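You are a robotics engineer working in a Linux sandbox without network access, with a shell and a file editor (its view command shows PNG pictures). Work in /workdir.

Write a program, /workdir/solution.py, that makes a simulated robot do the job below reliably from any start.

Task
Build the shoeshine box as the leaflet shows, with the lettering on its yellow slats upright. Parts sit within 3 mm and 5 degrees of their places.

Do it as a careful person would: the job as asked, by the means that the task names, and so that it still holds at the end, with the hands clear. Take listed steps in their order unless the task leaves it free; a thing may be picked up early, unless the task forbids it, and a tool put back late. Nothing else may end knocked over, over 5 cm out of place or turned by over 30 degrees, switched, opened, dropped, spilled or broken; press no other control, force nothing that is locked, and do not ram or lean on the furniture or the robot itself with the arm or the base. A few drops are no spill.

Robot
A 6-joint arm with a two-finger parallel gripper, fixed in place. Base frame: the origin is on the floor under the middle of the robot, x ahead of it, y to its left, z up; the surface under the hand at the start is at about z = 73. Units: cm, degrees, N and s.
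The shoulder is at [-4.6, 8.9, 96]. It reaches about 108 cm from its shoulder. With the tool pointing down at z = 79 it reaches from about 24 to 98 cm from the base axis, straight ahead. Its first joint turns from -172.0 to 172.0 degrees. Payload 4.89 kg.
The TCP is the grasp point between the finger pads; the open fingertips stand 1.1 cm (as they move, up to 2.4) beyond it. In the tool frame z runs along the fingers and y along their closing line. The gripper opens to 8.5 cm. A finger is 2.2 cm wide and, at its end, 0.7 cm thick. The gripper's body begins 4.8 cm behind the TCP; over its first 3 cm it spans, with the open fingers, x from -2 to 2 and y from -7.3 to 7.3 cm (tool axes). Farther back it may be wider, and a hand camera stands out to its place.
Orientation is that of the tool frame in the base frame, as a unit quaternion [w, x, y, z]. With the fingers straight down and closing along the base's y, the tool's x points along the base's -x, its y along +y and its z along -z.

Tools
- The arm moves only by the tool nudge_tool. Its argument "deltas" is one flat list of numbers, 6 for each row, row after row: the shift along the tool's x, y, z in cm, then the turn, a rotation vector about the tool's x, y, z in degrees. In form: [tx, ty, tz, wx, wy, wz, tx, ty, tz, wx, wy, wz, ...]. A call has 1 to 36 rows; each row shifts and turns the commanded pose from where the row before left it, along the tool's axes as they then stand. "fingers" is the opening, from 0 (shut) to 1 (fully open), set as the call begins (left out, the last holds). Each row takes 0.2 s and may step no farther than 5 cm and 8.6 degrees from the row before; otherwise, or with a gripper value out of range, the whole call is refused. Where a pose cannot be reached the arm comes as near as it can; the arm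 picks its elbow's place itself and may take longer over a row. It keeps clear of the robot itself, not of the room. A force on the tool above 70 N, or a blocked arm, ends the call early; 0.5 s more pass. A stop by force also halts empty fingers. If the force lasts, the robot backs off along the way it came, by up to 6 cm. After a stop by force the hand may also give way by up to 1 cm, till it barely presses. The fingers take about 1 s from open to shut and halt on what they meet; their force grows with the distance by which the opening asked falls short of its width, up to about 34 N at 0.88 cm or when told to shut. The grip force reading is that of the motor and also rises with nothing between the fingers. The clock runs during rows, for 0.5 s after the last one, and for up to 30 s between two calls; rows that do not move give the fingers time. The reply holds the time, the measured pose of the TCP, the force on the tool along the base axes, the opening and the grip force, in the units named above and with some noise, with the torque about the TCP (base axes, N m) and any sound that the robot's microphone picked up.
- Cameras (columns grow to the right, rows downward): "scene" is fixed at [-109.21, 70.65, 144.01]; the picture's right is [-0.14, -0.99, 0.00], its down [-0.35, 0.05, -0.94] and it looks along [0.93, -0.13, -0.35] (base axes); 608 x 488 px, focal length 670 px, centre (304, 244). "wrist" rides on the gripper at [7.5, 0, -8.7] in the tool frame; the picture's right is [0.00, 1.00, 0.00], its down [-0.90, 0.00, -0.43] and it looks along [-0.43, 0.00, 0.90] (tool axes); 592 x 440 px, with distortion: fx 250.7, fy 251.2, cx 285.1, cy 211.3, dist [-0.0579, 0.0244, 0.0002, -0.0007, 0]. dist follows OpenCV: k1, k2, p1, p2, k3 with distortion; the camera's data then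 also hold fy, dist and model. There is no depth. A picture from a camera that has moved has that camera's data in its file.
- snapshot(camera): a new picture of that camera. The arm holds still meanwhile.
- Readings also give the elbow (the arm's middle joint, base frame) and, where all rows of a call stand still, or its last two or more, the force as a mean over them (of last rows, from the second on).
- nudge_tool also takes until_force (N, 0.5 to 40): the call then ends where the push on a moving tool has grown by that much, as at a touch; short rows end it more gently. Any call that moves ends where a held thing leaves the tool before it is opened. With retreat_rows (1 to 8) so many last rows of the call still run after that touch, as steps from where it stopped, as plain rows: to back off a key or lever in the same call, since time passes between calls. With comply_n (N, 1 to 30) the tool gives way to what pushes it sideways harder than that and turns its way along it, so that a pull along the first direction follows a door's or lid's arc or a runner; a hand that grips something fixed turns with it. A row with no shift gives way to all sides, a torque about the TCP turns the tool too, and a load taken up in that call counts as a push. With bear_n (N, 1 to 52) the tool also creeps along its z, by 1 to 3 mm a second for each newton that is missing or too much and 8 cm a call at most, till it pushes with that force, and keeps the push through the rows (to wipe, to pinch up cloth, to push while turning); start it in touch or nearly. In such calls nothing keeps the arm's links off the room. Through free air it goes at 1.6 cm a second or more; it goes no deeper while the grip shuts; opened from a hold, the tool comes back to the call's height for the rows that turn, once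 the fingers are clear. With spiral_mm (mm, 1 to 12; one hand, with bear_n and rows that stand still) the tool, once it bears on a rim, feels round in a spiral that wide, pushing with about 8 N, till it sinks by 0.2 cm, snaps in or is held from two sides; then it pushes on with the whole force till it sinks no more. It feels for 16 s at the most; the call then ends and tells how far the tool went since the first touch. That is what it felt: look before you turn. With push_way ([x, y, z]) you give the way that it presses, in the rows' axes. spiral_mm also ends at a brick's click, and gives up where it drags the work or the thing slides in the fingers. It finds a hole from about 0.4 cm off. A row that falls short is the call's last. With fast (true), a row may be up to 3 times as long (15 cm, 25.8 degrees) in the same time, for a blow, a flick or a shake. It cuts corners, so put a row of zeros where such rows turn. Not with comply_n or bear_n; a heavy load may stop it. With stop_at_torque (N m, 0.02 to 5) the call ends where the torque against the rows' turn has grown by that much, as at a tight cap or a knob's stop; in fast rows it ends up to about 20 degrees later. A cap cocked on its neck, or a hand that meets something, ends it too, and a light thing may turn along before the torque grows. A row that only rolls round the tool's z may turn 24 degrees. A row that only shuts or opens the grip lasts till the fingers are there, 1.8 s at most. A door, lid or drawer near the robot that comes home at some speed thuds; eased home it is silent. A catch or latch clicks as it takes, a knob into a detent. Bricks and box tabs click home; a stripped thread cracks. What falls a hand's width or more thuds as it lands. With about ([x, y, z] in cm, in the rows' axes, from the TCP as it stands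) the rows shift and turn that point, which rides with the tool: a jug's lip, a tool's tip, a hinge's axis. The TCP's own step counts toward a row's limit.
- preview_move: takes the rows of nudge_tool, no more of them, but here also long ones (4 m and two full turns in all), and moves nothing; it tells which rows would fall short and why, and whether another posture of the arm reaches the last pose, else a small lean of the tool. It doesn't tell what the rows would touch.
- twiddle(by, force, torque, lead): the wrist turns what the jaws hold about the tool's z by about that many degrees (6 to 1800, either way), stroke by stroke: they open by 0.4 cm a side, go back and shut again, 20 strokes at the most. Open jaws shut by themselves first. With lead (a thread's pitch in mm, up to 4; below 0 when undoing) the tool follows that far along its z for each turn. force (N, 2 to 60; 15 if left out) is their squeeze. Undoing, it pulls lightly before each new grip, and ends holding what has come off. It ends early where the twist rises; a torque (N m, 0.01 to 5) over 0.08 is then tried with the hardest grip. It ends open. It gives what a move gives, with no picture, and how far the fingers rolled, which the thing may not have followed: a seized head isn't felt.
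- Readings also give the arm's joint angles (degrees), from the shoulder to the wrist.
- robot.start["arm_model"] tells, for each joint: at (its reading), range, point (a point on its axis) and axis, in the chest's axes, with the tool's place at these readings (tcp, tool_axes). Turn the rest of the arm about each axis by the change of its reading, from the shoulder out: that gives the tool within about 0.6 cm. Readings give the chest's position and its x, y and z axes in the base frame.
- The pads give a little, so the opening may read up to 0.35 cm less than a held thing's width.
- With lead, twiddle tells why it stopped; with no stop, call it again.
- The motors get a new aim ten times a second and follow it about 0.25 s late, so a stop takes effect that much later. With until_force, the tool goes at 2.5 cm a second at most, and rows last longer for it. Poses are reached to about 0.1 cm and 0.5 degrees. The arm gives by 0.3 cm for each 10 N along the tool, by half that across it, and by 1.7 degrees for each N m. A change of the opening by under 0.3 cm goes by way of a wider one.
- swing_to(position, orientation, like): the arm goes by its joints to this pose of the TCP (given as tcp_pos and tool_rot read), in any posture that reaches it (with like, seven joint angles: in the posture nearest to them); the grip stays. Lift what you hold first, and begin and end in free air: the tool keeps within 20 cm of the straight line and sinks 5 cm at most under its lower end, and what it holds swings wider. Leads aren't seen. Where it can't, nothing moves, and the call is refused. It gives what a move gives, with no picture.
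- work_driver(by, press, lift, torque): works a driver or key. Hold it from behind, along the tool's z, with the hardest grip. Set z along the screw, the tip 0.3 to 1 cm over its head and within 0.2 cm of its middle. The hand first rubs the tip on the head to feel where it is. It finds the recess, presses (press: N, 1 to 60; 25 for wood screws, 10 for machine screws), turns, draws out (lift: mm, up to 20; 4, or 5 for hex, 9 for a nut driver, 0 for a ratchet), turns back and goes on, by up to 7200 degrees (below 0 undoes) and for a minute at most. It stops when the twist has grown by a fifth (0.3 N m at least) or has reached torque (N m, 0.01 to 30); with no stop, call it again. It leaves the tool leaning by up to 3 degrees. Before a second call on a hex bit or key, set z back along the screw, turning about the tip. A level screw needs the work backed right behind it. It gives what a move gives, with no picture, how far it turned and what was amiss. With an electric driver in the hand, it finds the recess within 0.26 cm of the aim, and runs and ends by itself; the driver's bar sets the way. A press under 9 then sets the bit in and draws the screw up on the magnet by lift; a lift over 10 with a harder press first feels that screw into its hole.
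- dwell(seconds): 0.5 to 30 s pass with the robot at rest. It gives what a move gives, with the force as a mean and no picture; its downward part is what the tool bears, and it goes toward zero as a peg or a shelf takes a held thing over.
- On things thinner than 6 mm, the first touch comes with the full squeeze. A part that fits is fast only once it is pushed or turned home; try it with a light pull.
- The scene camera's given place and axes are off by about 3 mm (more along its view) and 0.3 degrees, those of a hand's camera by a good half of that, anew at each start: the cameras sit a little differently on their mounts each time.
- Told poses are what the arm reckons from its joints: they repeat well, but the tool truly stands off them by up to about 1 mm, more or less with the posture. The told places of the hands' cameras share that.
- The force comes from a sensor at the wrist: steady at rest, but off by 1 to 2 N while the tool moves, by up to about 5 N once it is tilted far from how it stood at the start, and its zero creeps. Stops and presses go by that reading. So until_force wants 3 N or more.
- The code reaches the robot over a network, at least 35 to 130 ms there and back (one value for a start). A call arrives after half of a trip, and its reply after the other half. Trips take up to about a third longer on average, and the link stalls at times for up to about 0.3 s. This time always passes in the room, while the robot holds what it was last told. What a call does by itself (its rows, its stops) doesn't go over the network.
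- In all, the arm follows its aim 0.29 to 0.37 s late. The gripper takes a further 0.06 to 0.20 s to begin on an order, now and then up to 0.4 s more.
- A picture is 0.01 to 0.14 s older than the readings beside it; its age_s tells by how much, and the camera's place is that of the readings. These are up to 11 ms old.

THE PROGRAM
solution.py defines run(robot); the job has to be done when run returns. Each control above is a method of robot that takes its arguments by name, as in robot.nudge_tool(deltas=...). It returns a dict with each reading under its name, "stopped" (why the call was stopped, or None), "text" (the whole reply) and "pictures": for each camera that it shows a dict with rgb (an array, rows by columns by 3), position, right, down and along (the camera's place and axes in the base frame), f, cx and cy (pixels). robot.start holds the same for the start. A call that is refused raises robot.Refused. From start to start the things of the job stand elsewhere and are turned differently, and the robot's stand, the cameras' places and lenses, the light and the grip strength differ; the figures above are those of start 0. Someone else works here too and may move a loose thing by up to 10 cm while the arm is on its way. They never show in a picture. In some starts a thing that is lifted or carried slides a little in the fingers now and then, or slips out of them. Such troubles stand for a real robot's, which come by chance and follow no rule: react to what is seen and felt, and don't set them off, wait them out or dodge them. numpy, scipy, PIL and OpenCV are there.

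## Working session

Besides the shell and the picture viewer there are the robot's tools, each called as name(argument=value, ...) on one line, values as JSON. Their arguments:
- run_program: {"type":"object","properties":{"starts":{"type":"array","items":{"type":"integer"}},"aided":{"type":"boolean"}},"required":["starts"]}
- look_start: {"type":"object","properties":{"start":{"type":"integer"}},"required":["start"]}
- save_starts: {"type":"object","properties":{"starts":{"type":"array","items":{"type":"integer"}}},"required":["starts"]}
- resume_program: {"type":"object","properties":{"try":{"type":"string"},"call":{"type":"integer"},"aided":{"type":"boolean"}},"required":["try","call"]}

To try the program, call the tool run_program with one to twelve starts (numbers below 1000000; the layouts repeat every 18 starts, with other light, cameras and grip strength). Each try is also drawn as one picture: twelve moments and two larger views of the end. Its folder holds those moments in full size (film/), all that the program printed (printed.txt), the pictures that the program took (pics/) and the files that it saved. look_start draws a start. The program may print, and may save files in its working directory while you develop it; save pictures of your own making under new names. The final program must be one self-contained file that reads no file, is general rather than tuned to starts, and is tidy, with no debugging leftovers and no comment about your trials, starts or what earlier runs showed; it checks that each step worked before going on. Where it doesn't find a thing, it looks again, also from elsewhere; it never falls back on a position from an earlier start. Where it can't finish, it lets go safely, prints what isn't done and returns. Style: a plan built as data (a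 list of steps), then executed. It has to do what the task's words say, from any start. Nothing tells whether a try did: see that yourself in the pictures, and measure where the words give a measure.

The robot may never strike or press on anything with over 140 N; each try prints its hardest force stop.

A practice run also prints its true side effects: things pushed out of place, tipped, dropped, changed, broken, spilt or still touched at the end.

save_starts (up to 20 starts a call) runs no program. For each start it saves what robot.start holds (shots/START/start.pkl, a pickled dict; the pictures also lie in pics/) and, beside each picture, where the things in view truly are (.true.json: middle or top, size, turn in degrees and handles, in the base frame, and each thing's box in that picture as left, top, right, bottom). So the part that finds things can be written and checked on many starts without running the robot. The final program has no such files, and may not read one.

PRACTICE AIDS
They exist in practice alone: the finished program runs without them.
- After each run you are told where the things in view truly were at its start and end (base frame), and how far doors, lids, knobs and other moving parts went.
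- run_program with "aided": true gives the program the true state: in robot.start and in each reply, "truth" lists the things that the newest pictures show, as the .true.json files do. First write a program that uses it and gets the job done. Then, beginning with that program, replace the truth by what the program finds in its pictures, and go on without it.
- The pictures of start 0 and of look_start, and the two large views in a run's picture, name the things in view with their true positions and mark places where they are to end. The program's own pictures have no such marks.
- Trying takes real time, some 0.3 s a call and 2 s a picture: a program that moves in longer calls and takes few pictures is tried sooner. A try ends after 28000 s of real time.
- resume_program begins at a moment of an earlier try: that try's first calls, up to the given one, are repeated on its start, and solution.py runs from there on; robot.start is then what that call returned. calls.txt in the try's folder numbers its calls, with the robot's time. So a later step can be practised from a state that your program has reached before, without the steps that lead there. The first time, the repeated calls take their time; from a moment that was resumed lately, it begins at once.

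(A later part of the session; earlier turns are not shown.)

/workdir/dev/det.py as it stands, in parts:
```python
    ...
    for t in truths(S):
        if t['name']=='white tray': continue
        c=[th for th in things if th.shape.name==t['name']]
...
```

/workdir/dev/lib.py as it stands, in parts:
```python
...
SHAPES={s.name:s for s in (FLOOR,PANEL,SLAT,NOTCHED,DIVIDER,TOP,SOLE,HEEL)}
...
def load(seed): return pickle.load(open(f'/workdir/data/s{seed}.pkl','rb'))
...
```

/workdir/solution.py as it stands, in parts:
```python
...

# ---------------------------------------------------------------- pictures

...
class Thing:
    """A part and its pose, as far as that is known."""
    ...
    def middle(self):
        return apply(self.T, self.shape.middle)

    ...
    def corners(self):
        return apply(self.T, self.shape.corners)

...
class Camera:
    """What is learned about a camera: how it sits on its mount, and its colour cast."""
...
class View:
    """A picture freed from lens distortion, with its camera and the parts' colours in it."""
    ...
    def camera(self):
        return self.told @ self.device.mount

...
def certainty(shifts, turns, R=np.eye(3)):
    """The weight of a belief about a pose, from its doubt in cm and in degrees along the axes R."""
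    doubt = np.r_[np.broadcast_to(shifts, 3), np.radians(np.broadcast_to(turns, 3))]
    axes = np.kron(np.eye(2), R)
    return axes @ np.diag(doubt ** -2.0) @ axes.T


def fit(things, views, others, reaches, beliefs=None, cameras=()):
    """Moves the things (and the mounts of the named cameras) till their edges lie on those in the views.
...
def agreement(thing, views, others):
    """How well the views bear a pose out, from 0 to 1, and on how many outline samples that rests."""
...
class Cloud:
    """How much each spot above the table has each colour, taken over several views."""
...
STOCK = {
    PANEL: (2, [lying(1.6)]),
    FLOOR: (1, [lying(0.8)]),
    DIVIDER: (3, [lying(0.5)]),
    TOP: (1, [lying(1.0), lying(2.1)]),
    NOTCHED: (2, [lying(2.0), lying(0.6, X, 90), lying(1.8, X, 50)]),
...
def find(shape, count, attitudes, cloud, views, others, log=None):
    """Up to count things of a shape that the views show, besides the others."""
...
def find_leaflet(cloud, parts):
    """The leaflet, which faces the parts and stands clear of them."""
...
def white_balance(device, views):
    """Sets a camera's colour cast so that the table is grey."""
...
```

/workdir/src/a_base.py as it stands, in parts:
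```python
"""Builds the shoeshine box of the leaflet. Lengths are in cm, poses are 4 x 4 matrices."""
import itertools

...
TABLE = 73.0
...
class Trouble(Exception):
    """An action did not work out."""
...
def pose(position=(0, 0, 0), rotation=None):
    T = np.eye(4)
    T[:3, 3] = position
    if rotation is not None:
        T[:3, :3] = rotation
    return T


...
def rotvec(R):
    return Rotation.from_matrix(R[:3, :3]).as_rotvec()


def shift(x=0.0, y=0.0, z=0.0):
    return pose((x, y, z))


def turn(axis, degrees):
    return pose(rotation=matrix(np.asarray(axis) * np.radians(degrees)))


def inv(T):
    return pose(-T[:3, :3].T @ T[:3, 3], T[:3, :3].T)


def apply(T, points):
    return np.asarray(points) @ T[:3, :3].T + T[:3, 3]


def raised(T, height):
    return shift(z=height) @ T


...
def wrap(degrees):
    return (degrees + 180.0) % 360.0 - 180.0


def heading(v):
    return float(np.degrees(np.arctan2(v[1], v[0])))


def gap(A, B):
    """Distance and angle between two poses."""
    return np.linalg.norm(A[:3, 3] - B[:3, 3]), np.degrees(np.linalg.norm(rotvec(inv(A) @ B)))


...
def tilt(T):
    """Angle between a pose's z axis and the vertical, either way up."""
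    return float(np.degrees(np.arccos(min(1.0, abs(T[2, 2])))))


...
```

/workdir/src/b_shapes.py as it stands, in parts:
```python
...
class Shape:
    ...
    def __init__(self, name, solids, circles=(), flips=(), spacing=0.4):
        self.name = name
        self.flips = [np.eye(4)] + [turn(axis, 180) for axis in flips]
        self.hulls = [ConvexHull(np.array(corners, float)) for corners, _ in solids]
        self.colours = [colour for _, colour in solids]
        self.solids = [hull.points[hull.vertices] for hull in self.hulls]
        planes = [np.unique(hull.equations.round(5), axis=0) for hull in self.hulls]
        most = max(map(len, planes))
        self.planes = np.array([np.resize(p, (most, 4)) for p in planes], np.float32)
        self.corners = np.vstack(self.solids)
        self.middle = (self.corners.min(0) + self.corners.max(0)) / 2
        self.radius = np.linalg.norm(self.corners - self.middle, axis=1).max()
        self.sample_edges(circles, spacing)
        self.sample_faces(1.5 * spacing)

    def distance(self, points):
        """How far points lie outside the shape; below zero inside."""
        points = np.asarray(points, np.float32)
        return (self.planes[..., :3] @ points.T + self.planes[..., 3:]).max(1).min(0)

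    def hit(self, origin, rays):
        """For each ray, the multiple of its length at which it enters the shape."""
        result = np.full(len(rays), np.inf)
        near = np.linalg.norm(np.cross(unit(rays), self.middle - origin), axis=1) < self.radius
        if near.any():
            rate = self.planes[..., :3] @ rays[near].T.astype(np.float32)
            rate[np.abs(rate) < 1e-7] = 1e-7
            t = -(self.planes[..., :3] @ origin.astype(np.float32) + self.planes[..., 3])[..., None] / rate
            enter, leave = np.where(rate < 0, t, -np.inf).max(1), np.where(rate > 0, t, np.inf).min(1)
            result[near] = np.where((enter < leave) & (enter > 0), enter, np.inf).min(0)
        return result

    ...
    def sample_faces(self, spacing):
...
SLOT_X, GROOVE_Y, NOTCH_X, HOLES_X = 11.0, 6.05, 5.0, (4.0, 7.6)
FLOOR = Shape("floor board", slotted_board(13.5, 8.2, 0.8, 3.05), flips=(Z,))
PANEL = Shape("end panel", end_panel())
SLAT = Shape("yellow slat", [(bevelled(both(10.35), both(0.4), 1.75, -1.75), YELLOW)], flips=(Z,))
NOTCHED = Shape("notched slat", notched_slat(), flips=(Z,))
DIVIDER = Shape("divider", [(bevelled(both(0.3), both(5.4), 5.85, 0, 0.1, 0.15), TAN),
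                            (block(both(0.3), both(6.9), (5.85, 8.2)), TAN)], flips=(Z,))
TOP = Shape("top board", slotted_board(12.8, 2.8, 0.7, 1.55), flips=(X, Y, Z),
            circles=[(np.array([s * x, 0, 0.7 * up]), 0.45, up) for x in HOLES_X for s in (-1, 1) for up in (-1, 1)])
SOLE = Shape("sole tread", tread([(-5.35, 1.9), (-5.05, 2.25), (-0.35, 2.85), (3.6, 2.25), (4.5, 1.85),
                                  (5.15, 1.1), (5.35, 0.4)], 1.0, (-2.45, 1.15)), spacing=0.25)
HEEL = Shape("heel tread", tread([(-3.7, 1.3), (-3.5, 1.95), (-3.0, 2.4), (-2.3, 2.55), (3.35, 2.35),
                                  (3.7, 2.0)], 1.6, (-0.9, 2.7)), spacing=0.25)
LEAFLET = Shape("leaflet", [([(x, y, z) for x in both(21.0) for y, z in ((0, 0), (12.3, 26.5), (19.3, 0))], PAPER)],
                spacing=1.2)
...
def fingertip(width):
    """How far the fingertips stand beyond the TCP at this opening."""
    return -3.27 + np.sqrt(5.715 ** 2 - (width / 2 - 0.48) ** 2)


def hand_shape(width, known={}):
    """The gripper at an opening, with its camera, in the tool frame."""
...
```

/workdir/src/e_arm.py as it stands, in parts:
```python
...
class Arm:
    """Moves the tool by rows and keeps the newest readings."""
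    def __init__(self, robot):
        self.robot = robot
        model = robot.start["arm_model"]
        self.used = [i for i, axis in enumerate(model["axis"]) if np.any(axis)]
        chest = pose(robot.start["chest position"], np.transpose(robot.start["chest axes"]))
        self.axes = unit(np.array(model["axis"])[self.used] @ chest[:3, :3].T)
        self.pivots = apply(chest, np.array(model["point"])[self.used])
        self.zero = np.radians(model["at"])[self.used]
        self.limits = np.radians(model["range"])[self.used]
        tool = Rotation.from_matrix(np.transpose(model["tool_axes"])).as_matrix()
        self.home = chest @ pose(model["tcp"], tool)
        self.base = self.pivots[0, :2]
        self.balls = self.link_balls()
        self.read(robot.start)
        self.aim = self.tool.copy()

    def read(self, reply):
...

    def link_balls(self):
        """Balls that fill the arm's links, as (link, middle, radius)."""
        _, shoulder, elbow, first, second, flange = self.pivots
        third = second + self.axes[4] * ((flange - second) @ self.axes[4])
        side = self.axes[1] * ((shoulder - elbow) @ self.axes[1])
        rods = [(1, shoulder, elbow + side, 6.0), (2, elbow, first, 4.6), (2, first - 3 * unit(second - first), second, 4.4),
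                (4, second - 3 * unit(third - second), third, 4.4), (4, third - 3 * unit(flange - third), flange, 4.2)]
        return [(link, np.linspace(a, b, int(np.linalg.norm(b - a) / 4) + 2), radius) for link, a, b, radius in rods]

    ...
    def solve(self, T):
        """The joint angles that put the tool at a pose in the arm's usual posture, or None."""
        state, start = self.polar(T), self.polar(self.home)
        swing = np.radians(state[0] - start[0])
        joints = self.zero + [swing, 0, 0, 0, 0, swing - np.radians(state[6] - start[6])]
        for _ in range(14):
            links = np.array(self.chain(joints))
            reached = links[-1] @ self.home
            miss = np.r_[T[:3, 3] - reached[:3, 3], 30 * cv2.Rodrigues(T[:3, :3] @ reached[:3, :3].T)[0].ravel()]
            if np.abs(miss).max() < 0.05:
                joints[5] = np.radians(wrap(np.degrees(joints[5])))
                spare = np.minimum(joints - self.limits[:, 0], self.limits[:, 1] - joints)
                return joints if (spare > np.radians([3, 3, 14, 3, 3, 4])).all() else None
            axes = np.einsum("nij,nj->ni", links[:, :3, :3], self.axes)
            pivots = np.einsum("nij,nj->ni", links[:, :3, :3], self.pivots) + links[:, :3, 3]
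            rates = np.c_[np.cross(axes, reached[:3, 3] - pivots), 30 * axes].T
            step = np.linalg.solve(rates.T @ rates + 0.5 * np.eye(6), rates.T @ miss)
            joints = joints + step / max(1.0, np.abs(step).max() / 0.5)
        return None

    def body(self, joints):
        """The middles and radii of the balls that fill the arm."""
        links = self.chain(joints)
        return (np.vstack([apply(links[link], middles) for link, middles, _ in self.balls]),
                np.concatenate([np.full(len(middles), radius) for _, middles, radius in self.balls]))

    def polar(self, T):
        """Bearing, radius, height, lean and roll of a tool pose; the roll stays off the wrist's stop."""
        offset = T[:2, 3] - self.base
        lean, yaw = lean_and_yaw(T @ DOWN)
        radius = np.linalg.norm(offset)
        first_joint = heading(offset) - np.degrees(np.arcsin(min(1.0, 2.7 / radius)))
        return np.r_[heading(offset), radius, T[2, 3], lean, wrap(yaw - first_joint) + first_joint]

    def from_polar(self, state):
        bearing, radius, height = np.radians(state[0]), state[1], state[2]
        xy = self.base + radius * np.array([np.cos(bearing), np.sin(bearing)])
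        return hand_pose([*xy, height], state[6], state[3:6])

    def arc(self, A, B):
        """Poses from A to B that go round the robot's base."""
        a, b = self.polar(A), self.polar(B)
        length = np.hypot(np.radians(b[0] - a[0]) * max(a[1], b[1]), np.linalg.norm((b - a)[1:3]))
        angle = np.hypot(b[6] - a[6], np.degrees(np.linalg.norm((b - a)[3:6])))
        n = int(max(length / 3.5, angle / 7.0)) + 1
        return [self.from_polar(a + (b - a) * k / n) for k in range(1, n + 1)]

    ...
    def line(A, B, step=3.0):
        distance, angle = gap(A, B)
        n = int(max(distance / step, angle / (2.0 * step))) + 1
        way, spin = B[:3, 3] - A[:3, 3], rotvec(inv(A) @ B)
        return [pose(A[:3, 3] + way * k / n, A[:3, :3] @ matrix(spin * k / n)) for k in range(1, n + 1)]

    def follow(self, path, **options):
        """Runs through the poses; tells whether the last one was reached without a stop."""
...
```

```bash
cd /workdir; python3 - <<'E'
import pickle
o=pickle.load(open('runs/009_start4/out.pkl','rb'))
print(o[0]); print(o[-1])
for z,r,yaw,q,text,d in o: print(z,r,yaw,q,text[:110].replace('\n',' '))
E
```

```text
(76, 22, 0, None, "would fall short: row 4 (row 4: the arm would meet the robot's body; short by 5.8 cm and 0.0 degrees; another posture of the arm reaches the last pose)", {'stopped': None, 'would fall short': "row 4 (row 4: the arm would meet the robot's body; short by 5.8 cm and 0.0 degrees; another posture of the arm reaches the last pose)"})
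(104, 38, -90, [24.0, -17.0, 120.0, 102.0, 90.0, 69.0], 'every row is in reach', {'stopped': None, 'every row is in reach': ''})
76 22 0 None would fall short: row 4 (row 4: the arm would meet the robot's body; short by 5.8 cm and 0.0 degrees; another 
76 22 90 None would fall short: row 4 (row 4: the arm would meet the robot's body; short by 5.8 cm and 13.0 degrees; no clea
76 22 160 None would fall short: row 7 (row 7: the arm would meet the robot's body; short by 5.8 cm and 23.0 degrees; another
76 22 -90 None would fall short: row 4 (row 4: the arm would meet the robot's body; short by 5.8 cm and 13.0 degrees; no clea
76 26 0 None would fall short: row 4 (row 4: the arm would meet the robot's body; short by 1.8 cm and 0.0 degrees; no clear
76 26 90 None would fall short: row 4 (row 4: the arm would meet the robot's body; short by 1.7 cm and 4.0 degrees; no clear
76 26 160 None would fall short: row 7 (row 7: joint 6 at its end (1 is at the shoulder); short by 3.0 cm and 13.0 degrees; n
76 26 -90 None would fall short: row 4 (row 4: the arm would meet the robot's body; short by 1.7 cm and 4.0 degrees; no clear
76 30 0 None every row is in reach
76 30 90 None every row is in reach
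76 30 160 None would fall short: row 7 (row 7: joint 6 at its end (1 is at the shoulder); short by 2.1 cm and 10.0 degrees; a
76 30 -90 None every row is in reach
76 34 0 [22.0, 12.0, 150.0, 162.0, 90.0, -23.0] every row is in reach
76 34 90 [22.0, 12.0, 150.0, 162.0, 90.0, -113.0] every row is in reach
76 34 160 None would fall short: row 7 (row 7: joint 6 at its end (1 is at the shoulder); short by 1.4 cm and 7.0 degrees; an
76 34 -90 [22.0, 12.0, 150.0, 162.0, 90.0, 67.0] every row is in reach
76 38 0 [24.0, 16.0, 143.0, 159.0, 90.0, -21.0] every row is in reach
76 38 90 [24.0, 16.0, 143.0, 159.0, 90.0, -111.0] every row is in reach
76 38 160 None would fall short: row 7 (row 7: joint 6 at its end (1 is at the shoulder); short by 0.9 cm and 5.0 degrees; an
76 38 -90 [24.0, 16.0, 143.0, 159.0, 90.0, 69.0] every row is in reach
90 22 0 None every row is in reach
90 22 90 None every row is in reach
90 22 160 None would fall short: row 7 (row 7: joint 6 at its end (1 is at the shoulder); short by 3.5 cm and 16.0 degrees; a
90 22 -90 None every row is in reach
90 26 0 [14.0, -32.0, 149.0, 117.0, 90.0, -31.0] every row is in reach
90 26 90 [14.0, -32.0, 149.0, 117.0, 90.0, -121.0] every row is in reach
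90 26 160 [14.0, -32.0, 149.0, 117.0, 90.0, 169.0] would fall short: row 7 (row 7: joint 6 at its end (1 is at the shoulder); short by 2.4 cm and 13.0 degrees; a
90 26 -90 [14.0, -32.0, 149.0, 117.0, 90.0, 59.0] every row is in reach
90 30 0 [18.0, -22.0, 145.0, 123.0, 90.0, -27.0] every row is in reach
90 30 90 [18.0, -22.0, 145.0, 123.0, 90.0, -117.0] every row is in reach
90 30 160 None would fall short: row 7 (row 7: joint 6 at its end (1 is at the shoulder); short by 1.6 cm and 10.0 degrees; a
90 30 -90 [18.0, -22.0, 145.0, 123.0, 90.0, 63.0] every row is in reach
90 34 0 [22.0, -14.0, 140.0, 126.0, 90.0, -23.0] every row is in reach
90 34 90 [22.0, -14.0, 140.0, 126.0, 90.0, -113.0] every row is in reach
90 34 160 None would fall short: row 7 (row 7: joint 6 at its end (1 is at the shoulder); short by 1.0 cm and 7.0 degrees; an
90 34 -90 [22.0, -14.0, 140.0, 126.0, 90.0, 67.0] every row is in reach
90 38 0 [24.0, -7.0, 135.0, 128.0, 90.0, -21.0] every row is in reach
90 38 90 [24.0, -7.0, 135.0, 128.0, 90.0, -111.0] every row is in reach
90 38 160 None would fall short: row 7 (row 7: joint 6 at its end (1 is at the shoulder); short by 0.6 cm and 5.0 degrees; an
90 38 -90 [24.0, -7.0, 135.0, 128.0, 90.0, 69.0] every row is in reach
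104 22 0 [7.0, -48.0, 132.0, 84.0, 90.0, -38.0] every row is in reach
104 22 90 [7.0, -48.0, 132.0, 84.0, 90.0, -128.0] every row is in reach
104 22 160 [7.0, -48.0, 132.0, 84.0, 90.0, 162.0] would fall short: row 7 (row 7: joint 6 at its end (1 is at the shoulder); short by 3.4 cm and 16.0 degrees; a
104 22 -90 [7.0, -48.0, 132.0, 84.0, 90.0, 52.0] every row is in reach
104 26 0 [14.0, -39.0, 130.0, 91.0, 90.0, -31.0] every row is in reach
104 26 90 [14.0, -39.0, 130.0, 91.0, 90.0, -121.0] every row is in reach
104 26 160 [14.0, -39.0, 130.0, 91.0, 90.0, 169.0] would fall short: row 7 (row 7: joint 6 at its end (1 is at the shoulder); short by 2.3 cm and 13.0 degrees; a
104 26 -90 [14.0, -39.0, 130.0, 91.0, 90.0, 59.0] every row is in reach
104 30 0 [18.0, -31.0, 127.0, 96.0, 90.0, -27.0] every row is in reach
104 30 90 [18.0, -31.0, 127.0, 96.0, 90.0, -117.0] every row is in reach
104 30 160 None would fall short: row 7 (row 7: joint 6 at its end (1 is at the shoulder); short by 1.5 cm and 10.0 degrees; a
104 30 -90 [18.0, -31.0, 127.0, 96.0, 90.0, 63.0] every row is in reach
104 34 0 [22.0, -24.0, 124.0, 100.0, 90.0, -23.0] every row is in reach
104 34 90 [22.0, -24.0, 124.0, 100.0, 90.0, -113.0] every row is in reach
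104 34 160 None would fall short: row 7 (row 7: joint 6 at its end (1 is at the shoulder); short by 1.0 cm and 7.0 degrees; no
104 34 -90 [22.0, -24.0, 124.0, 100.0, 90.0, 67.0] every row is in reach
104 38 0 [24.0, -17.0, 120.0, 102.0, 90.0, -21.0] every row is in reach
104 38 90 [24.0, -17.0, 120.0, 102.0, 90.0, -111.0] every row is in reach
104 38 160 None would fall short: row 7 (row 7: joint 6 at its end (1 is at the shoulder); short by 0.6 cm and 5.0 degrees; no
104 38 -90 [24.0, -17.0, 120.0, 102.0, 90.0, 69.0] every row is in reach
```

```bash
cd /workdir; python3 - <<'E'
s=open('src/e_arm.py').read()
s=s.replace('''        radius = np.linalg.norm(offset)
        first_joint = heading(offset) - np.degrees(np.arcsin(min(1.0, 2.7 / radius)))
        return np.r_[heading(offset), radius, T[2, 3], lean, wrap(yaw - first_joint) + first_joint]
''','''        swing = self.swing(T)
        return np.r_[heading(offset), np.linalg.norm(offset), T[2, 3], lean, wrap(yaw - swing) + swing]
''')
s=s.replace('''    def polar(self, T):''','''    def swing(self, T):
        """The first joint's angle for a tool pose."""
        offset = apply(T, self.wrist)[:2] - self.base
        return heading(offset) - np.degrees(np.arcsin(min(1.0, self.side / np.linalg.norm(offset))))

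    def polar(self, T):''')
s=s.replace('''        self.balls = self.link_balls()
''','''        wrist = self.pivots[4] + self.axes[4] * ((self.pivots[5] - self.pivots[4]) @ self.axes[4])
        self.wrist, self.side = apply(inv(self.home), wrist), (wrist - self.pivots[0]) @ self.axes[1]
        self.balls = self.link_balls(wrist)
''')
s=s.replace("def link_balls(self):","def link_balls(self, third):").replace("        third = second + self.axes[4] * ((flange - second) @ self.axes[4])\n","")
s=s.replace('''        state, start = self.polar(T), self.polar(self.home)
        swing = np.radians(state[0] - start[0])
        joints = self.zero + [swing, 0, 0, 0, 0, swing - np.radians(state[6] - start[6])]
''','''        swing, roll = self.swing(T) - self.swing(self.home), self.polar(T)[6] - self.polar(self.home)[6]
        joints = self.zero + np.radians([swing, 0, 0, 0, 0, swing - roll])
''')
s=s.replace('''                spare = np.minimum(joints - self.limits[:, 0], self.limits[:, 1] - joints)
                return joints if (spare > np.radians([3, 3, 14, 3, 3, 4])).all() else None
''','''                low, high = np.degrees([joints - self.limits[:, 0], self.limits[:, 1] - joints])
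                return joints if (low > [3, 3, 10, 3, 190, 3]).all() and (high > [3, 3, 7, 3, 12, 3]).all() else None
''')
open('src/e_arm.py','w').write(s)
s=open('src/b_shapes.py').read()
s=s.replace('''        self.middle = (self.corners.min(0) + self.corners.max(0)) / 2
''','''        self.middle, self.half = (self.corners.min(0) + self.corners.max(0)) / 2, np.ptp(self.corners, axis=0) / 2
''')
s=s.replace('''        self.sample_faces(1.5 * spacing)
''','''        self.sample_faces(1.5 * spacing)
        points = np.vstack([self.corners, self.edge, self.skin[::3]])
        self.probes = points[np.unique(np.floor(points / (1.3 * spacing)), axis=0, return_index=True)[1]]
        self.probes = np.unique(np.vstack([self.corners, self.probes]), axis=0)
''')
s=s.replace('''    def hit(self, origin, rays):''','''    def nearest(self, points, limit):
        """The least distance of any of the points, up to a limit."""
        points = points[(np.abs(points - self.middle) < self.half + limit).all(1)]
        return min(limit, self.distance(points).min()) if len(points) else limit

    def hit(self, origin, rays):''')
open('src/b_shapes.py','w').write(s)
E
cat > src/f_room.py <<'E'


# ---------------------------------------------------------------- grips and ways

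@dataclass
class Pinch:
    """A way to take a shape: the closing line, the way in, where the fingertips go and the width there."""
    closing: np.ndarray
    way: np.ndarray
    tips: tuple
    width: float
    offsets: tuple = (0,)
    pitches: tuple = (0, 12, -12, 24, -24)
    depths: tuple = (0,)
    gaps: tuple = (1.0, 0.6, 0.35)


@dataclass
class Grip:
    """The hand's pose in a part's frame, the part's width, the opening to come with and how awkward it is."""
    hand: np.ndarray
    width: float
    opening: float
    cost: float


EDGEWISE = Pinch(Y, -Z, (0, 0, -0.5), 0.8, (2, -2, 3.2, 1, 4.5, -4.5, 6.5, -6.5), depths=(0, 0.55, 1.0, 1.6))
PINCHES = {
    PANEL: [Pinch(X, -Z, (0, 0, 11.3), 1.2)],
    SLAT: [EDGEWISE],
    NOTCHED: [EDGEWISE],
    DIVIDER: [Pinch(X, -Z, (0, 0, 5.8), 0.6, (0, 1.5, -1.5, 2.5, -2.5, 3.3, -3.3), depths=(0, 0.7))],
    TOP: [Pinch(Y, -Z, (0, 0, -0.5), 5.6, (0, 2.2, -2.2, 4.5, -4.5), depths=(0, 0.4))],
    SOLE: [Pinch(Y, -Z, (-0.35, 0, 0.2), 5.7, pitches=(0, 12, -12, 24, -24, 36, -36))],
    HEEL: [Pinch(Y, -Z, (0, 0, 0.3), 5.0, (0, 1, -1), pitches=(0, 12, -12, 24, -24, 36, -36))],
}


def grips(pinches):
    """The grips that the pinches allow, the plainest first. An offset is counted away from the hand camera."""
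    result = []
    for pinch in pinches:
        for side, (i, offset), pitch, (j, depth), (k, room) in itertools.product(
                (1, -1), enumerate(pinch.offsets), pinch.pitches, enumerate(pinch.depths), enumerate(pinch.gaps)):
            closing = side * pinch.closing
            axes = np.transpose([np.cross(closing, pinch.way), closing, pinch.way])
            lift = 1.1 * abs(np.sin(np.radians(pitch))) + depth
            hand = pose(pinch.tips, axes) @ shift(x=offset, z=-lift) @ turn(Y, pitch) @ shift(z=-fingertip(pinch.width))
            result.append(Grip(hand, pinch.width, min(8.5, pinch.width + 2 * room),
                               0.3 * i + abs(pitch) / 10 + 0.8 * j + 1.0 * k))
    return sorted(result, key=lambda grip: grip.cost)


def separation(a, b, limit):
    """The least distance between two things, up to a limit; below zero where they meet."""
    if np.linalg.norm(a.middle - b.middle) > a.shape.radius + b.shape.radius + limit:
        return limit
    between = inv(b.T) @ a.T
    least = b.shape.nearest(apply(between, a.shape.probes), limit)
    if least < limit:
        least = min(least, a.shape.nearest(apply(inv(between), b.shape.probes), limit))
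    return least


class Room:
    """Tells where the arm, the hand and what it holds can go among the things on the table."""

    def __init__(self, arm):
        self.arm, self.things = arm, []
        self.racks = np.zeros((0, 3))

    def hand_fits(self, tool, width, margin, without=()):
        hand = Thing(hand_shape(width), tool)
        return (hand.corners[:, 2].min() > TABLE + min(margin, 0.08)
                and all(separation(hand, thing, margin) >= margin for thing in self.things if thing not in without))

    def load_fits(self, load, margin, without=()):
        return (load.corners[:, 2].min() > TABLE + margin - 0.3
                and all(separation(load, thing, margin) >= margin for thing in self.things if thing not in without))

    def posture(self, tool, without=()):
        """Joint angles for a tool pose at which the arm's links are clear of everything, or None."""
        joints = self.arm.solve(tool)
        if joints is not None:
            middles, radii = self.arm.body(joints)
            if (middles[:, 2] - radii).min() > TABLE + 3 and all(
                    (thing.distance(middles) > radii + 1.0).all() for thing in self.things if thing not in without):
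                return joints

    def passable(self, path, width, margin, held=None, grip=None):
        """Whether the hand, with a held thing at a pose in the tool frame, can run along a path."""
        last = None
        for tool in path:
            if not self.hand_fits(tool, width, margin, [held]):
                return False
            if held and not self.load_fits(Thing(held.shape, tool @ grip), margin, [held]):
                return False
            joints = self.posture(tool, [held])
            if joints is None or (last is not None and np.abs(joints - last).max() > 1.0):
                return False
            last = joints
        return True

    def over(self, T, level):
        """The pose at a level above this one, drawn in toward the robot as far as its reach demands."""
        state = self.arm.polar(T)
        state[2] = max(level, state[2])
        for _ in range(12):
            if self.arm.solve(self.arm.from_polar(state)) is not None:
                break
            state[1] -= 1.5
        return self.arm.from_polar(state)

    def route(self, A, B, width, held=None, grip=None):
        """A clear path up from A, round the robot's base and down to B, or None."""
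        arm = self.arm
        if gap(A, B)[0] < 12 and gap(A, B)[1] < 30 and self.passable(arm.line(A, B, 1.5), width, 1.2, held, grip):
            return arm.line(A, B)
        top = max(A[2, 3], B[2, 3])
        for inward, level in itertools.product((None, 55), top + np.arange(0, max(6, 118 - top), 3.0)):
            a, b = self.over(A, level), self.over(B, level)
            stops = [a, b]
            if inward:
                stops[1:1] = [arm.from_polar(np.r_[p[0], inward, p[2:]]) for p in map(arm.polar, stops)]
            across = [T for here, there in zip(stops, stops[1:]) for T in arm.arc(here, there)]
            if self.passable([a] + across, width, 2.2, held, grip):
                up, down = arm.line(A, a), arm.line(b, B)
                if self.passable(up, width, 0.1, held, grip) and self.passable(down, width, 0.1, held, grip):
                    return up + [a] + across + [b] + down
        return None
E
sed -i 's/^import itertools$/import itertools\nfrom dataclasses import dataclass/' src/a_base.py
cat > src/g_work.py <<'E'


# ---------------------------------------------------------------- the work

@dataclass
class Step:
    """One part of the box: where it sits on the floor board, and how far it slides into place."""
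    name: str
    shape: Shape
    seat: np.ndarray
    depth: float


DECK = shift(z=0.8)
PLAN = [
    Step("first end panel", PANEL, DECK @ shift(x=-SLOT_X), 1.3),
    Step("second end panel", PANEL, DECK @ shift(x=SLOT_X) @ turn(Z, 180), 1.3),
    Step("first yellow slat", SLAT, DECK @ shift(0, -GROOVE_Y, 1.75), 9.8),
    Step("second yellow slat", SLAT, DECK @ shift(0, GROOVE_Y, 1.75), 9.8),
    Step("first notched slat", NOTCHED, DECK @ shift(0, -GROOVE_Y, 5.25), 6.3),
    Step("second notched slat", NOTCHED, DECK @ shift(0, GROOVE_Y, 5.25), 6.3),
    Step("first divider", DIVIDER, DECK @ shift(x=-NOTCH_X), 7.0),
    Step("second divider", DIVIDER, DECK @ shift(x=NOTCH_X), 7.0),
    Step("third divider", DIVIDER, DECK, 7.0),
    Step("top board", TOP, DECK @ shift(z=14.2), 1.3),
    Step("heel tread", HEEL, DECK @ shift(-6.7, 0, 14.9), 1.0),
    Step("sole tread", SOLE, DECK @ shift(6.45, 0, 14.9), 1.0),
]

# Where the hand camera looks from at first: bearing, radius and roll against the bearing.
SURVEY = [(15, 52, 0), (40, 52, 0), (65, 52, 0), (90, 54, 0), (95, 76, -90), (77, 76, -90), (59, 76, -90),
          (41, 76, -90), (23, 70, -90), (30, 66, 110), (62, 72, 110)]


def trace(*words):
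    pass


class Workshop:
    def __init__(self, robot):
        self.robot, self.arm = robot, Arm(robot)
        self.room = Room(self.arm)
        self.cameras = {"wrist": Camera(), "scene": Camera()}
        self.floor = self.held = self.grip = None
        self.opening, self.built = 8.5, {}

    @property
    def things(self):
        return self.room.things

    # ---- seeing

    def look(self, camera="wrist"):
        picture = self.robot.snapshot(camera=camera)["pictures"][camera]
        return View(picture, self.cameras[camera], self.arm.tool, self.arm.width)

    def survey(self):
        arm, wrist, scene = self.arm, self.cameras["wrist"], self.cameras["scene"]
        views = []
        for bearing, radius, roll in SURVEY:
            T = arm.from_polar([bearing, radius, TABLE + 31, 0, 0, 0, bearing + roll])
            arm.follow(arm.arc(arm.aim, T) + [T], fingers=1.0)
            views.append(self.look())
        white_balance(wrist, views)
        cloud = Cloud(views, (-30, -15), (105, 110))
        parts = []
        for shape, (count, attitudes) in STOCK.items():
            parts += find(shape, count, attitudes, cloud, views, parts)
        self.floor = next(part for part in parts if part.shape is FLOOR)
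        self.room.things = parts + [find_leaflet(cloud, parts)]
        beliefs = {wrist: (np.eye(4), certainty(0.3, 0.2)), self.floor: self.level(self.floor)}
        fit(parts, views, self.things, (3, 2, 1.5, 1.5), beliefs, [wrist])
        view = View(self.robot.start["pictures"]["scene"], scene, arm.home, 8.5)
        white_balance(scene, [view])
        beliefs = {part: (part.T, certainty(0.02, 0.1)) for part in parts} | {scene: (np.eye(4), certainty(0.5, 0.4))}
        fit([Thing(p.shape, p.T) for p in []] + parts, [view], self.things, (12, 9, 6, 4, 3, 2, 1.5), beliefs, [scene])
        trace("scene", scene.mount[:3, 3], np.degrees(rotvec(scene.mount)),
              np.round([agreement(p, [view], self.things)[0] for p in parts], 2))

    @staticmethod
    def level(floor, doubt=1e3):
        return (pose([*floor.T[:2, 3], TABLE + 0.8]) @ turn(Z, heading(floor.T[:3, 0])),
                certainty((doubt, doubt, 0.02), (0.1, 0.1, 5 * doubt)))

    def track(self, things, views, doubt=0.15):
        """Brings the things' poses up to date; gives how well the views bear each out."""
        beliefs = {thing: (thing.T, certainty(doubt, 8 * doubt)) for thing in things}
        if self.floor in things:
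            beliefs[self.floor] = self.level(self.floor, doubt)
        before = [thing.T for thing in things]
        fit(things, views, self.things, (6, 4, 2.5, 1.5), beliefs)
        result = [agreement(thing, views, self.things) for thing in things]
        for thing, T, q in zip(things, before, result):
            trace("  track", thing.shape.name, np.round(q, 2), (inv(T) @ thing.T)[:3, 3].round(2),
                  np.degrees(rotvec(inv(T) @ thing.T)).round(1))
        return result

    def check_load(self, views):
        tool, held = self.arm.tool, self.held
        held.T = T = tool @ self.grip
        belief = {held: (T, certainty((0.3, 0.04, 0.3), (0.3, 2.0, 0.3), tool[:3, :3]))}
        fit([held], views, self.things, (8, 6, 4, 2.5, 1.5), belief)
        grip = inv(tool) @ held.T
        trace("  load", [np.round(agreement(held, [v], self.things), 2) for v in views],
              (apply(grip, held.shape.middle) - apply(self.grip, held.shape.middle)).round(2),
              np.degrees(rotvec(grip @ inv(self.grip))).round(1))
        self.grip = grip

    # ---- moving

    def travel(self, T, opening=None):
        self.opening = opening or self.opening
        path = self.room.route(self.arm.aim, T, self.arm.width if self.held else self.opening, self.held, self.grip)
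        if path is None:
            raise Trouble("no clear way")
        if not self.arm.follow(path + [T], **({} if self.held else {"fingers": self.opening / 8.5})):
            raise Trouble("the arm was stopped")

    def creep(self, T, step=0.5, force=6.0):
        return self.arm.follow(self.arm.line(self.arm.aim, T, step), until_force=force)

    def align(self, T, point=(0, 0, 0)):
        """Brings a point that rides with the tool to where it is at the pose T."""
        arm = self.arm
        arm.follow(arm.line(arm.aim, T, 0.5) + [T])
        for _ in range(3):
            miss = apply(T, point) - apply(arm.tool, point)
            trace("  align", miss.round(2), np.degrees(rotvec(arm.tool @ inv(T))).round(2))
            if np.linalg.norm(miss[:2]) < 0.05:
                break
            arm.follow([pose(0.8 * miss) @ arm.aim] * 2)

    # ---- handling

    def choose(self, step):
        seat = self.floor.T @ step.seat
        options = []
        for thing in self.things:
            if thing.shape is step.shape and thing not in self.built.values():
                for grip in grips(PINCHES[thing.shape]):
                    options += [(grip.cost + tilt(thing.T @ grip.hand) / 30, len(options), thing, grip, flip)
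                                for flip in step.shape.flips if flip[2, 2] > 0]
        for _, _, thing, grip, flip in sorted(options, key=lambda option: option[:2]):
            tool, goal = thing.T @ grip.hand, seat @ flip @ grip.hand
            if (all(self.room.hand_fits(tool @ shift(z=-back), grip.opening, 0.15, [thing]) for back in (0, 1.5, 3))
                    and self.room.hand_fits(goal, grip.width + 1.0, 0.25, [thing])
                    and all(self.room.posture(T) is not None
                            for T in (tool, tool @ shift(z=-5), goal, raised(goal, step.depth + 4)))):
                return thing, grip, flip
        raise Trouble("no grip")

    def pick(self, thing, grip):
        arm = self.arm
        self.travel(thing.T @ grip.hand @ shift(z=-11), 8.5)
        self.track([thing], [self.look()])
        tool = thing.T @ grip.hand
        arm.follow(arm.line(arm.aim, tool @ shift(z=-5)) + [tool @ shift(z=-5)] * 2, fingers=grip.opening / 8.5)
        self.track([thing], [self.look()], 0.08)
        tool = thing.T @ grip.hand
        if not self.creep(tool):
            raise Trouble("the fingers met something")
        trace("  at grip", (inv(tool) @ arm.tool)[:3, 3].round(2))
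        arm.follow([arm.aim], fingers=0.0)
        trace("  width", arm.width, arm.force, (inv(tool) @ arm.tool)[:3, 3].round(2))
        if abs(arm.width - grip.width) > 0.4:
            raise Trouble("the grip missed")
        self.held, self.grip = thing, inv(arm.tool) @ thing.T
        self.grip[1, 3] = inv(grip.hand)[1, 3]
        arm.follow(arm.line(arm.aim, raised(arm.aim, 4), 1.0))

    def insert(self, step, flip):
        arm, held = self.arm, self.held
        goal = self.floor.T @ step.seat @ flip @ inv(self.grip)
        self.travel(raised(goal, step.depth + 4))
        self.creep(raised(goal, step.depth + 1.5))
        trace("  width", arm.width)
        views = [self.look(), self.look("scene")]
        self.check_load(views)
        self.track([self.floor] + list(self.built.values()), views[:1], 0.08)
        seat = self.floor.T @ step.seat @ flip
        goal = seat @ inv(self.grip)
        foot = apply(self.grip, [0, 0, held.shape.corners[:, 2].min()])
        self.align(raised(goal, step.depth + 0.4), foot)
        arm.follow([arm.aim] * 3)
        f0, t0 = arm.force, arm.torque
        done = self.creep(raised(arm.aim, -step.depth - 0.7), 0.2, 8.0)
        trace("  down", done, arm.reply["text"][:60], (apply(arm.tool, foot) - apply(goal, foot)).round(2), arm.force - f0, arm.torque - t0)
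        arm.follow([arm.aim] * 3, bear_n=18)
        trace("  press", (apply(arm.tool, foot) - apply(goal, foot)).round(2), arm.force - f0, arm.torque - t0, arm.reply["text"][-150:])
        arm.aim = arm.tool.copy()
        held.T = arm.tool @ self.grip
        if arm.tool[2, 3] - goal[2, 3] > 0.35:
            self.look(), self.look("scene")
            raise Trouble("stuck")
        self.opening = arm.width + 1.0
        arm.follow([arm.aim], fingers=self.opening / 8.5)
        self.held, self.built[step.name] = None, held
        held.T = seat
        arm.follow(arm.line(arm.aim, arm.aim @ shift(z=-6), 1.5))
        self.track([self.floor] + list(self.built.values()), [self.look()], 0.1)


def run(robot):
    shop = Workshop(robot)
    shop.survey()
    for step in PLAN:
        trace(step.name)
        try:
            thing, grip, flip = shop.choose(step)
            trace("  grip", thing.middle.round(1), round(grip.cost, 1), grip.opening)
            shop.pick(thing, grip)
            shop.insert(step, flip)
        except Trouble as trouble:
            note(step.name, trouble)
            return
E
cat > dev/debug.py <<'E'


# ================= development hooks
import pickle, time, traceback
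np.set_printoptions(precision=2, suppress=True, linewidth=200)
_log = open("log.txt", "w")
_state = dict(calls=0, pics=0, last={}, shots=[], t0=time.process_time(), shop=None)


def trace(*words):
    print(f"[{_state['calls']}]", *words, file=_log, flush=True)


def note(*words):
    trace("NOTE", *words)
    print(*words, flush=True)


class Spy:
    def __init__(self, robot):
        self._r = robot
        self.start, self.Refused = robot.start, robot.Refused

    def __getattr__(self, name):
        def call(**k):
            reply = getattr(self._r, name)(**k)
            _state["calls"] += 1
            extra = {key: v for key, v in reply.items() if "sound" in key or "heard" in key or "microphone" in key}
            if extra:
                trace("SOUND", extra)
            for t in reply.get("truth") or []:
                if t["name"] in ("leaflet", "white tray"):
                    continue
                known = _state["last"].setdefault(t["name"], [])
                entry = (t["centre"], t["yaw"], t["tilt"])
                if not any(np.abs(np.subtract(e[0], entry[0])).max() < 0.15 and abs(e[2] - entry[2]) < 1.5 and abs(wrap(e[1] - entry[1])) < 1.5 for e in known):
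                    if _state["calls"] > 24:
                        shop = _state["shop"]
                        mine = [th for th in shop.things if th.shape.name == t["name"]]
                        poses = [Thing(th.shape, shop.arm.tool @ shop.grip) if th is shop.held else th for th in mine]
                        d = min((np.subtract(t["centre"], th.middle) for th in poses), key=np.linalg.norm, default=np.zeros(3))
                        trace("TRUTH", t["name"], *entry, "off my belief by", d.round(2))
                    known.append(entry)
            return reply
        return call


_look, _init, _run = Workshop.look, Workshop.__init__, run


def _saving_look(self, camera="wrist"):
    view = _look(self, camera)
    _state["shots"].append(dict(call=_state["calls"], camera=camera, told=view.told, f=view.f, centre=view.centre, tool=view.tool, width=view.width,
                                jpg=cv2.imencode(".png", np.uint8(view.image.clip(0, 255)))[1], clear=np.packbits(view.clear),
                                mount=view.device.mount.copy(), balance=view.device.balance.copy(),
                                things=[(t.shape.name, (self.arm.tool @ self.grip if t is self.held else t.T).copy(), t is self.held) for t in self.things]))
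    return view


def _spy_init(self, robot):
    _init(self, robot)
    _state["shop"] = self


Workshop.look, Workshop.__init__ = _saving_look, _spy_init


def run(robot):
    try:
        _run(Spy(robot))
    except Exception:
        note(traceback.format_exc()[-900:])
    trace("cpu", round(time.process_time() - _state["t0"]), "pictures", len(_state["shots"]))
    pickle.dump(_state["shots"], open("shots.pkl", "wb"))
E
cat > dev/build.sh <<'E'
cd /workdir; cat src/*.py dev/debug.py "$@" > solution.py; python3 -c "
import ast;ast.parse(open('solution.py').read())"
E
sh dev/build.sh
cat > dev/t5.py <<'E'
exec(open('/workdir/dev/lib.py').read())
class R: pass
r=R(); r.start=pickle.load(open('shots/4/start.pkl','rb'))
shop=Workshop(r); m,b,th=pickle.load(open('data/det4.pkl','rb'))
SH=SHAPES|{'leaflet':LEAFLET}
shop.room.things=[Thing(SH[n],T) for n,T in th]; shop.floor=[t for t in shop.things if t.shape is FLOOR][0]
print(len(hand_shape(3).probes),[len(s.probes) for s in SH.values()],shop.arm.side,shop.arm.wrist)
for step in PLAN:
    t0=time.time(); thing,grip,flip=shop.choose(step); t1=time.time()
    tool=thing.T@grip.hand; seat=shop.floor.T@step.seat@flip
    p=shop.room.route(raised(tool,4),raised(seat@grip.hand,step.depth+4),grip.width,thing,inv(grip.hand))
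    print(step.name,round(grip.cost,1),grip.opening,p and (len(p),max(T[2,3] for T in p).round()),round(t1-t0,2),round(time.time()-t1,2))
    thing.T=seat; shop.built[step.name]=thing
E
python3 dev/t5.py
```

```text
567 [1157, 693, 338, 411, 300, 598, 598, 500, 443] 13.397644574020847 [ -0.003  -0.006 -24.21 ]
first end panel 0.0 3.2 (17, np.float64(94.0)) 0.08 0.06
second end panel 0.0 3.2 (46, np.float64(100.0)) 0.01 0.07
first yellow slat 0.0 2.8 (22, np.float64(98.0)) 0.17 0.09
second yellow slat 0.0 2.8 (11, np.float64(92.0)) 0.06 0.02
first notched slat 0.0 2.8 (25, np.float64(98.0)) 0.11 0.07
second notched slat 1.6 2.8 (19, np.float64(93.0)) 0.1 0.03
first divider 2.7 2.6 (20, np.float64(94.0)) 0.68 0.07
second divider 2.7 2.6 (50, np.float64(103.0)) 0.39 0.17
third divider 0.0 2.6 (22, np.float64(97.0)) 0.03 0.05
top board 0.0 7.6 (25, np.float64(96.0)) 0.09 0.07
heel tread 0.0 7.0 (27, np.float64(97.0)) 0.08 0.08
sole tread 1.0 6.9 (22, np.float64(97.0)) 0.11 0.07
```

run_program(starts=[4,19,23,28], aided=true)

```text
start 4: the program ran to its end; ended at 135 s after 66 calls; force stops 0; side effects: none; picture: runs/010_start4/film.png
truly, at the start (base frame, cm): floor board middle [33.1, 36.0, 73.8], turned 39.0 degrees; end panel middle [42.9, 20.4, 81.4], turned -45.0 degrees; end panel middle [48.2, 15.1, 81.4], turned -45.0 degrees; yellow slat middle [20.4, 46.7, 74.7], turned 49.0 degrees; notched slat middle [8.9, 58.7, 75.2], turned 45.0 degrees; yellow slat middle [12.4, 52.5, 75.2], turned 49.0 degrees; notched slat middle [5.9, 65.8, 74.7], turned 43.0 degrees; divider middle [54.7, 33.9, 77.6], turned -45.0 degrees; divider middle [58.1, 30.5, 77.6], turned -45.0 degrees; divider middle [61.5, 27.2, 77.6], turned -45.0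 degrees; top board middle [2.6, 69.8, 75.1], turned 45.0 degrees; sole tread middle [43.3, 52.7, 74.2], turned -46.0 degrees; heel tread middle [16.1, 82.9, 74.6], turned 111.0 degrees; leaflet middle [59.6, 61.2, 86.3], turned -45.0 degrees
truly, at the end (base frame, cm): floor board middle [33.1, 36.0, 73.8], turned 39.0 degrees; end panel middle [24.9, 29.3, 81.3], turned 39.0 degrees; end panel middle [41.4, 42.6, 81.4], turned -141.0 degrees; yellow slat middle [20.4, 46.7, 74.7], turned 49.0 degrees; notched slat middle [8.9, 58.7, 75.2], turned 45.0 degrees; yellow slat middle [12.4, 52.5, 75.2], turned 49.0 degrees; notched slat middle [5.9, 65.8, 74.7], turned 43.0 degrees; divider middle [54.7, 33.9, 77.6], turned -45.0 degrees; divider middle [58.1, 30.5, 77.6], turned -45.0 degrees; divider middle [61.5, 27.2, 77.6], turned -45.0 degrees; top board middle [2.6, 69.8, 75.1], turned 45.0 degrees; sole tread middle [43.3, 52.7, 74.2], turned -46.0 degrees; heel tread middle [16.1, 82.9, 74.6], turned 111.0 degrees
first yellow slat the arm was stopped

start 19: the program ran to its end; ended at 156 s after 74 calls; force stops 0; side effects: sb low0 is still touched; picture: runs/010_start19/film.png
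truly, at the start (base frame, cm): floor board middle [35.4, 47.4, 73.8], turned 166.0 degrees; end panel middle [46.4, 23.9, 81.4], turned -45.0 degrees; end panel middle [51.7, 18.6, 81.4], turned -45.0 degrees; yellow slat middle [19.1, 56.2, 75.2], turned 45.0 degrees; notched slat middle [12.7, 62.5, 75.2], turned 45.0 degrees; yellow slat middle [15.9, 59.4, 75.2], turned 45.0 degrees; notched slat middle [9.5, 65.7, 75.2], turned 45.0 degrees; divider middle [58.3, 37.5, 77.6], turned -45.0 degrees; divider middle [61.7, 34.1, 77.6], turned -45.0 degrees; divider middle [65.1, 30.7, 77.6], turned -45.0 degrees; top board middle [0.5, 76.5, 74.6], turned 9.0 degrees; sole tread middle [31.4, 78.4, 74.3], turned 70.0 degrees; heel tread middle [21.7, 85.7, 74.5], turned 168.0 degrees
truly, at the end (base frame, cm): floor board middle [35.4, 47.4, 73.8], turned 166.0 degrees; end panel middle [25.0, 49.9, 81.4], turned -14.0 degrees; end panel middle [45.7, 44.8, 81.4], turned 167.0 degrees; yellow slat middle [37.0, 53.3, 89.2], turned 166.0 degrees; notched slat middle [12.7, 62.5, 75.2], turned 45.0 degrees; yellow slat middle [15.9, 59.4, 75.2], turned 45.0 degrees; notched slat middle [9.5, 65.7, 75.2], turned 45.0 degrees; divider middle [58.3, 37.5, 77.6], turned -45.0 degrees; divider middle [61.7, 34.1, 77.6], turned -45.0 degrees; divider middle [65.1, 30.7, 77.6], turned -45.0 degrees; top board middle [0.5, 76.5, 74.6], turned 9.0 degrees; sole tread middle [31.4, 78.4, 74.3], turned 70.0 degrees; heel tread middle [21.7, 85.7, 74.5], turned 168.0 degrees; leaflet middle [66.7, 60.3, 86.3], turned -57.0 degrees
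first yellow slat the arm was stopped

start 23: the program ran to its end; ended at 117 s after 51 calls; force stops 0; side effects: sb end1 is still touched; picture: runs/010_start23/film.png
truly, at the start (base frame, cm): floor board middle [55.8, 45.3, 73.8], turned 54.0 degrees; end panel middle [60.5, 23.9, 81.4], turned -45.0 degrees; end panel middle [65.8, 18.6, 81.4], turned -45.0 degrees; yellow slat middle [34.2, 49.8, 74.7], turned 31.0 degrees; notched slat middle [26.8, 62.5, 75.2], turned 45.0 degrees; yellow slat middle [30.0, 62.4, 75.2], turned 45.0 degrees; notched slat middle [20.5, 67.2, 74.7], turned 45.0 degrees; divider middle [72.4, 37.5, 77.6], turned -45.0 degrees; divider middle [75.8, 34.1, 77.6], turned -45.0 degrees; divider middle [79.2, 30.7, 77.6], turned -45.0 degrees; top board middle [13.4, 75.2, 73.7], turned -135.0 degrees; sole tread middle [49.7, 70.6, 74.2], turned 142.0 degrees; heel tread middle [33.3, 85.4, 74.5], turned 20.0 degrees
truly, at the end (base frame, cm): floor board middle [55.8, 45.3, 73.8], turned 54.0 degrees; end panel middle [49.6, 36.7, 81.4], turned 54.0 degrees; end panel middle [64.0, 47.1, 90.5], turned 179.0 degrees; yellow slat middle [34.2, 49.8, 74.7], turned 31.0 degrees; notched slat middle [26.8, 62.5, 75.2], turned 45.0 degrees; yellow slat middle [30.0, 62.4, 75.2], turned 45.0 degrees; notched slat middle [20.5, 67.2, 74.7], turned 45.0 degrees; divider middle [72.4, 37.5, 77.6], turned -45.0 degrees; divider middle [75.8, 34.1, 77.6], turned -45.0 degrees; divider middle [79.2, 30.7, 77.6], turned -45.0 degrees; top board middle [13.4, 75.2, 73.7], turned -135.0 degrees; sole tread middle [49.7, 70.6, 74.2], turned 142.0 degrees; heel tread middle [33.3, 85.4, 74.5], turned 20.0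 degrees; leaflet middle [70.6, 71.4, 86.3], turned -46.0 degrees
second end panel the arm was stopped

start 28: the program ran to its end; ended at 206 s after 101 calls; force stops 0; side effects: sb low0 is still touched; picture: runs/010_start28/film.png
truly, at the start (base frame, cm): floor board middle [45.0, 37.6, 73.8], turned -140.0 degrees; end panel middle [53.5, 16.8, 81.4], turned -45.0 degrees; end panel middle [58.8, 11.5, 81.4], turned -45.0 degrees; yellow slat middle [33.2, 46.6, 74.7], turned 38.0 degrees; notched slat middle [19.8, 55.5, 75.2], turned 45.0 degrees; yellow slat middle [22.9, 52.3, 75.2], turned 45.0 degrees; notched slat middle [16.6, 58.7, 75.2], turned 45.0 degrees; divider middle [65.3, 30.4, 77.6], turned -45.0 degrees; divider middle [68.7, 27.0, 77.6], turned -45.0 degrees; divider middle [72.1, 23.6, 77.6], turned -45.0 degrees; top board middle [13.2, 66.3, 75.1], turned 45.0 degrees; sole tread middle [38.6, 63.5, 74.5], turned -45.0 degrees; heel tread middle [37.6, 84.6, 74.5], turned -148.0 degrees; leaflet middle [71.0, 56.4, 86.3], turned -42.0 degrees
truly, at the end (base frame, cm): floor board middle [45.0, 37.6, 73.8], turned -140.0 degrees; end panel middle [53.1, 44.5, 81.4], turned -140.0 degrees; end panel middle [36.8, 30.7, 81.4], turned 40.0 degrees; yellow slat middle [41.0, 42.2, 77.4], turned 40.0 degrees; notched slat middle [19.8, 55.5, 75.2], turned 45.0 degrees; yellow slat middle [48.9, 33.1, 76.3], turned 40.0 degrees; notched slat middle [16.6, 58.7, 75.2], turned 45.0 degrees; divider middle [65.3, 30.4, 77.6], turned -45.0 degrees; divider middle [68.7, 27.0, 77.6], turned -45.0 degrees; divider middle [72.1, 23.6, 77.6], turned -45.0 degrees; top board middle [13.2, 66.3, 75.1], turned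 45.0 degrees; sole tread middle [38.6, 63.5, 74.5], turned -45.0 degrees; heel tread middle [37.6, 84.6, 74.5], turned -148.0 degrees; leaflet middle [71.0, 56.4, 86.3], turned -42.0 degrees
second yellow slat stuck
```

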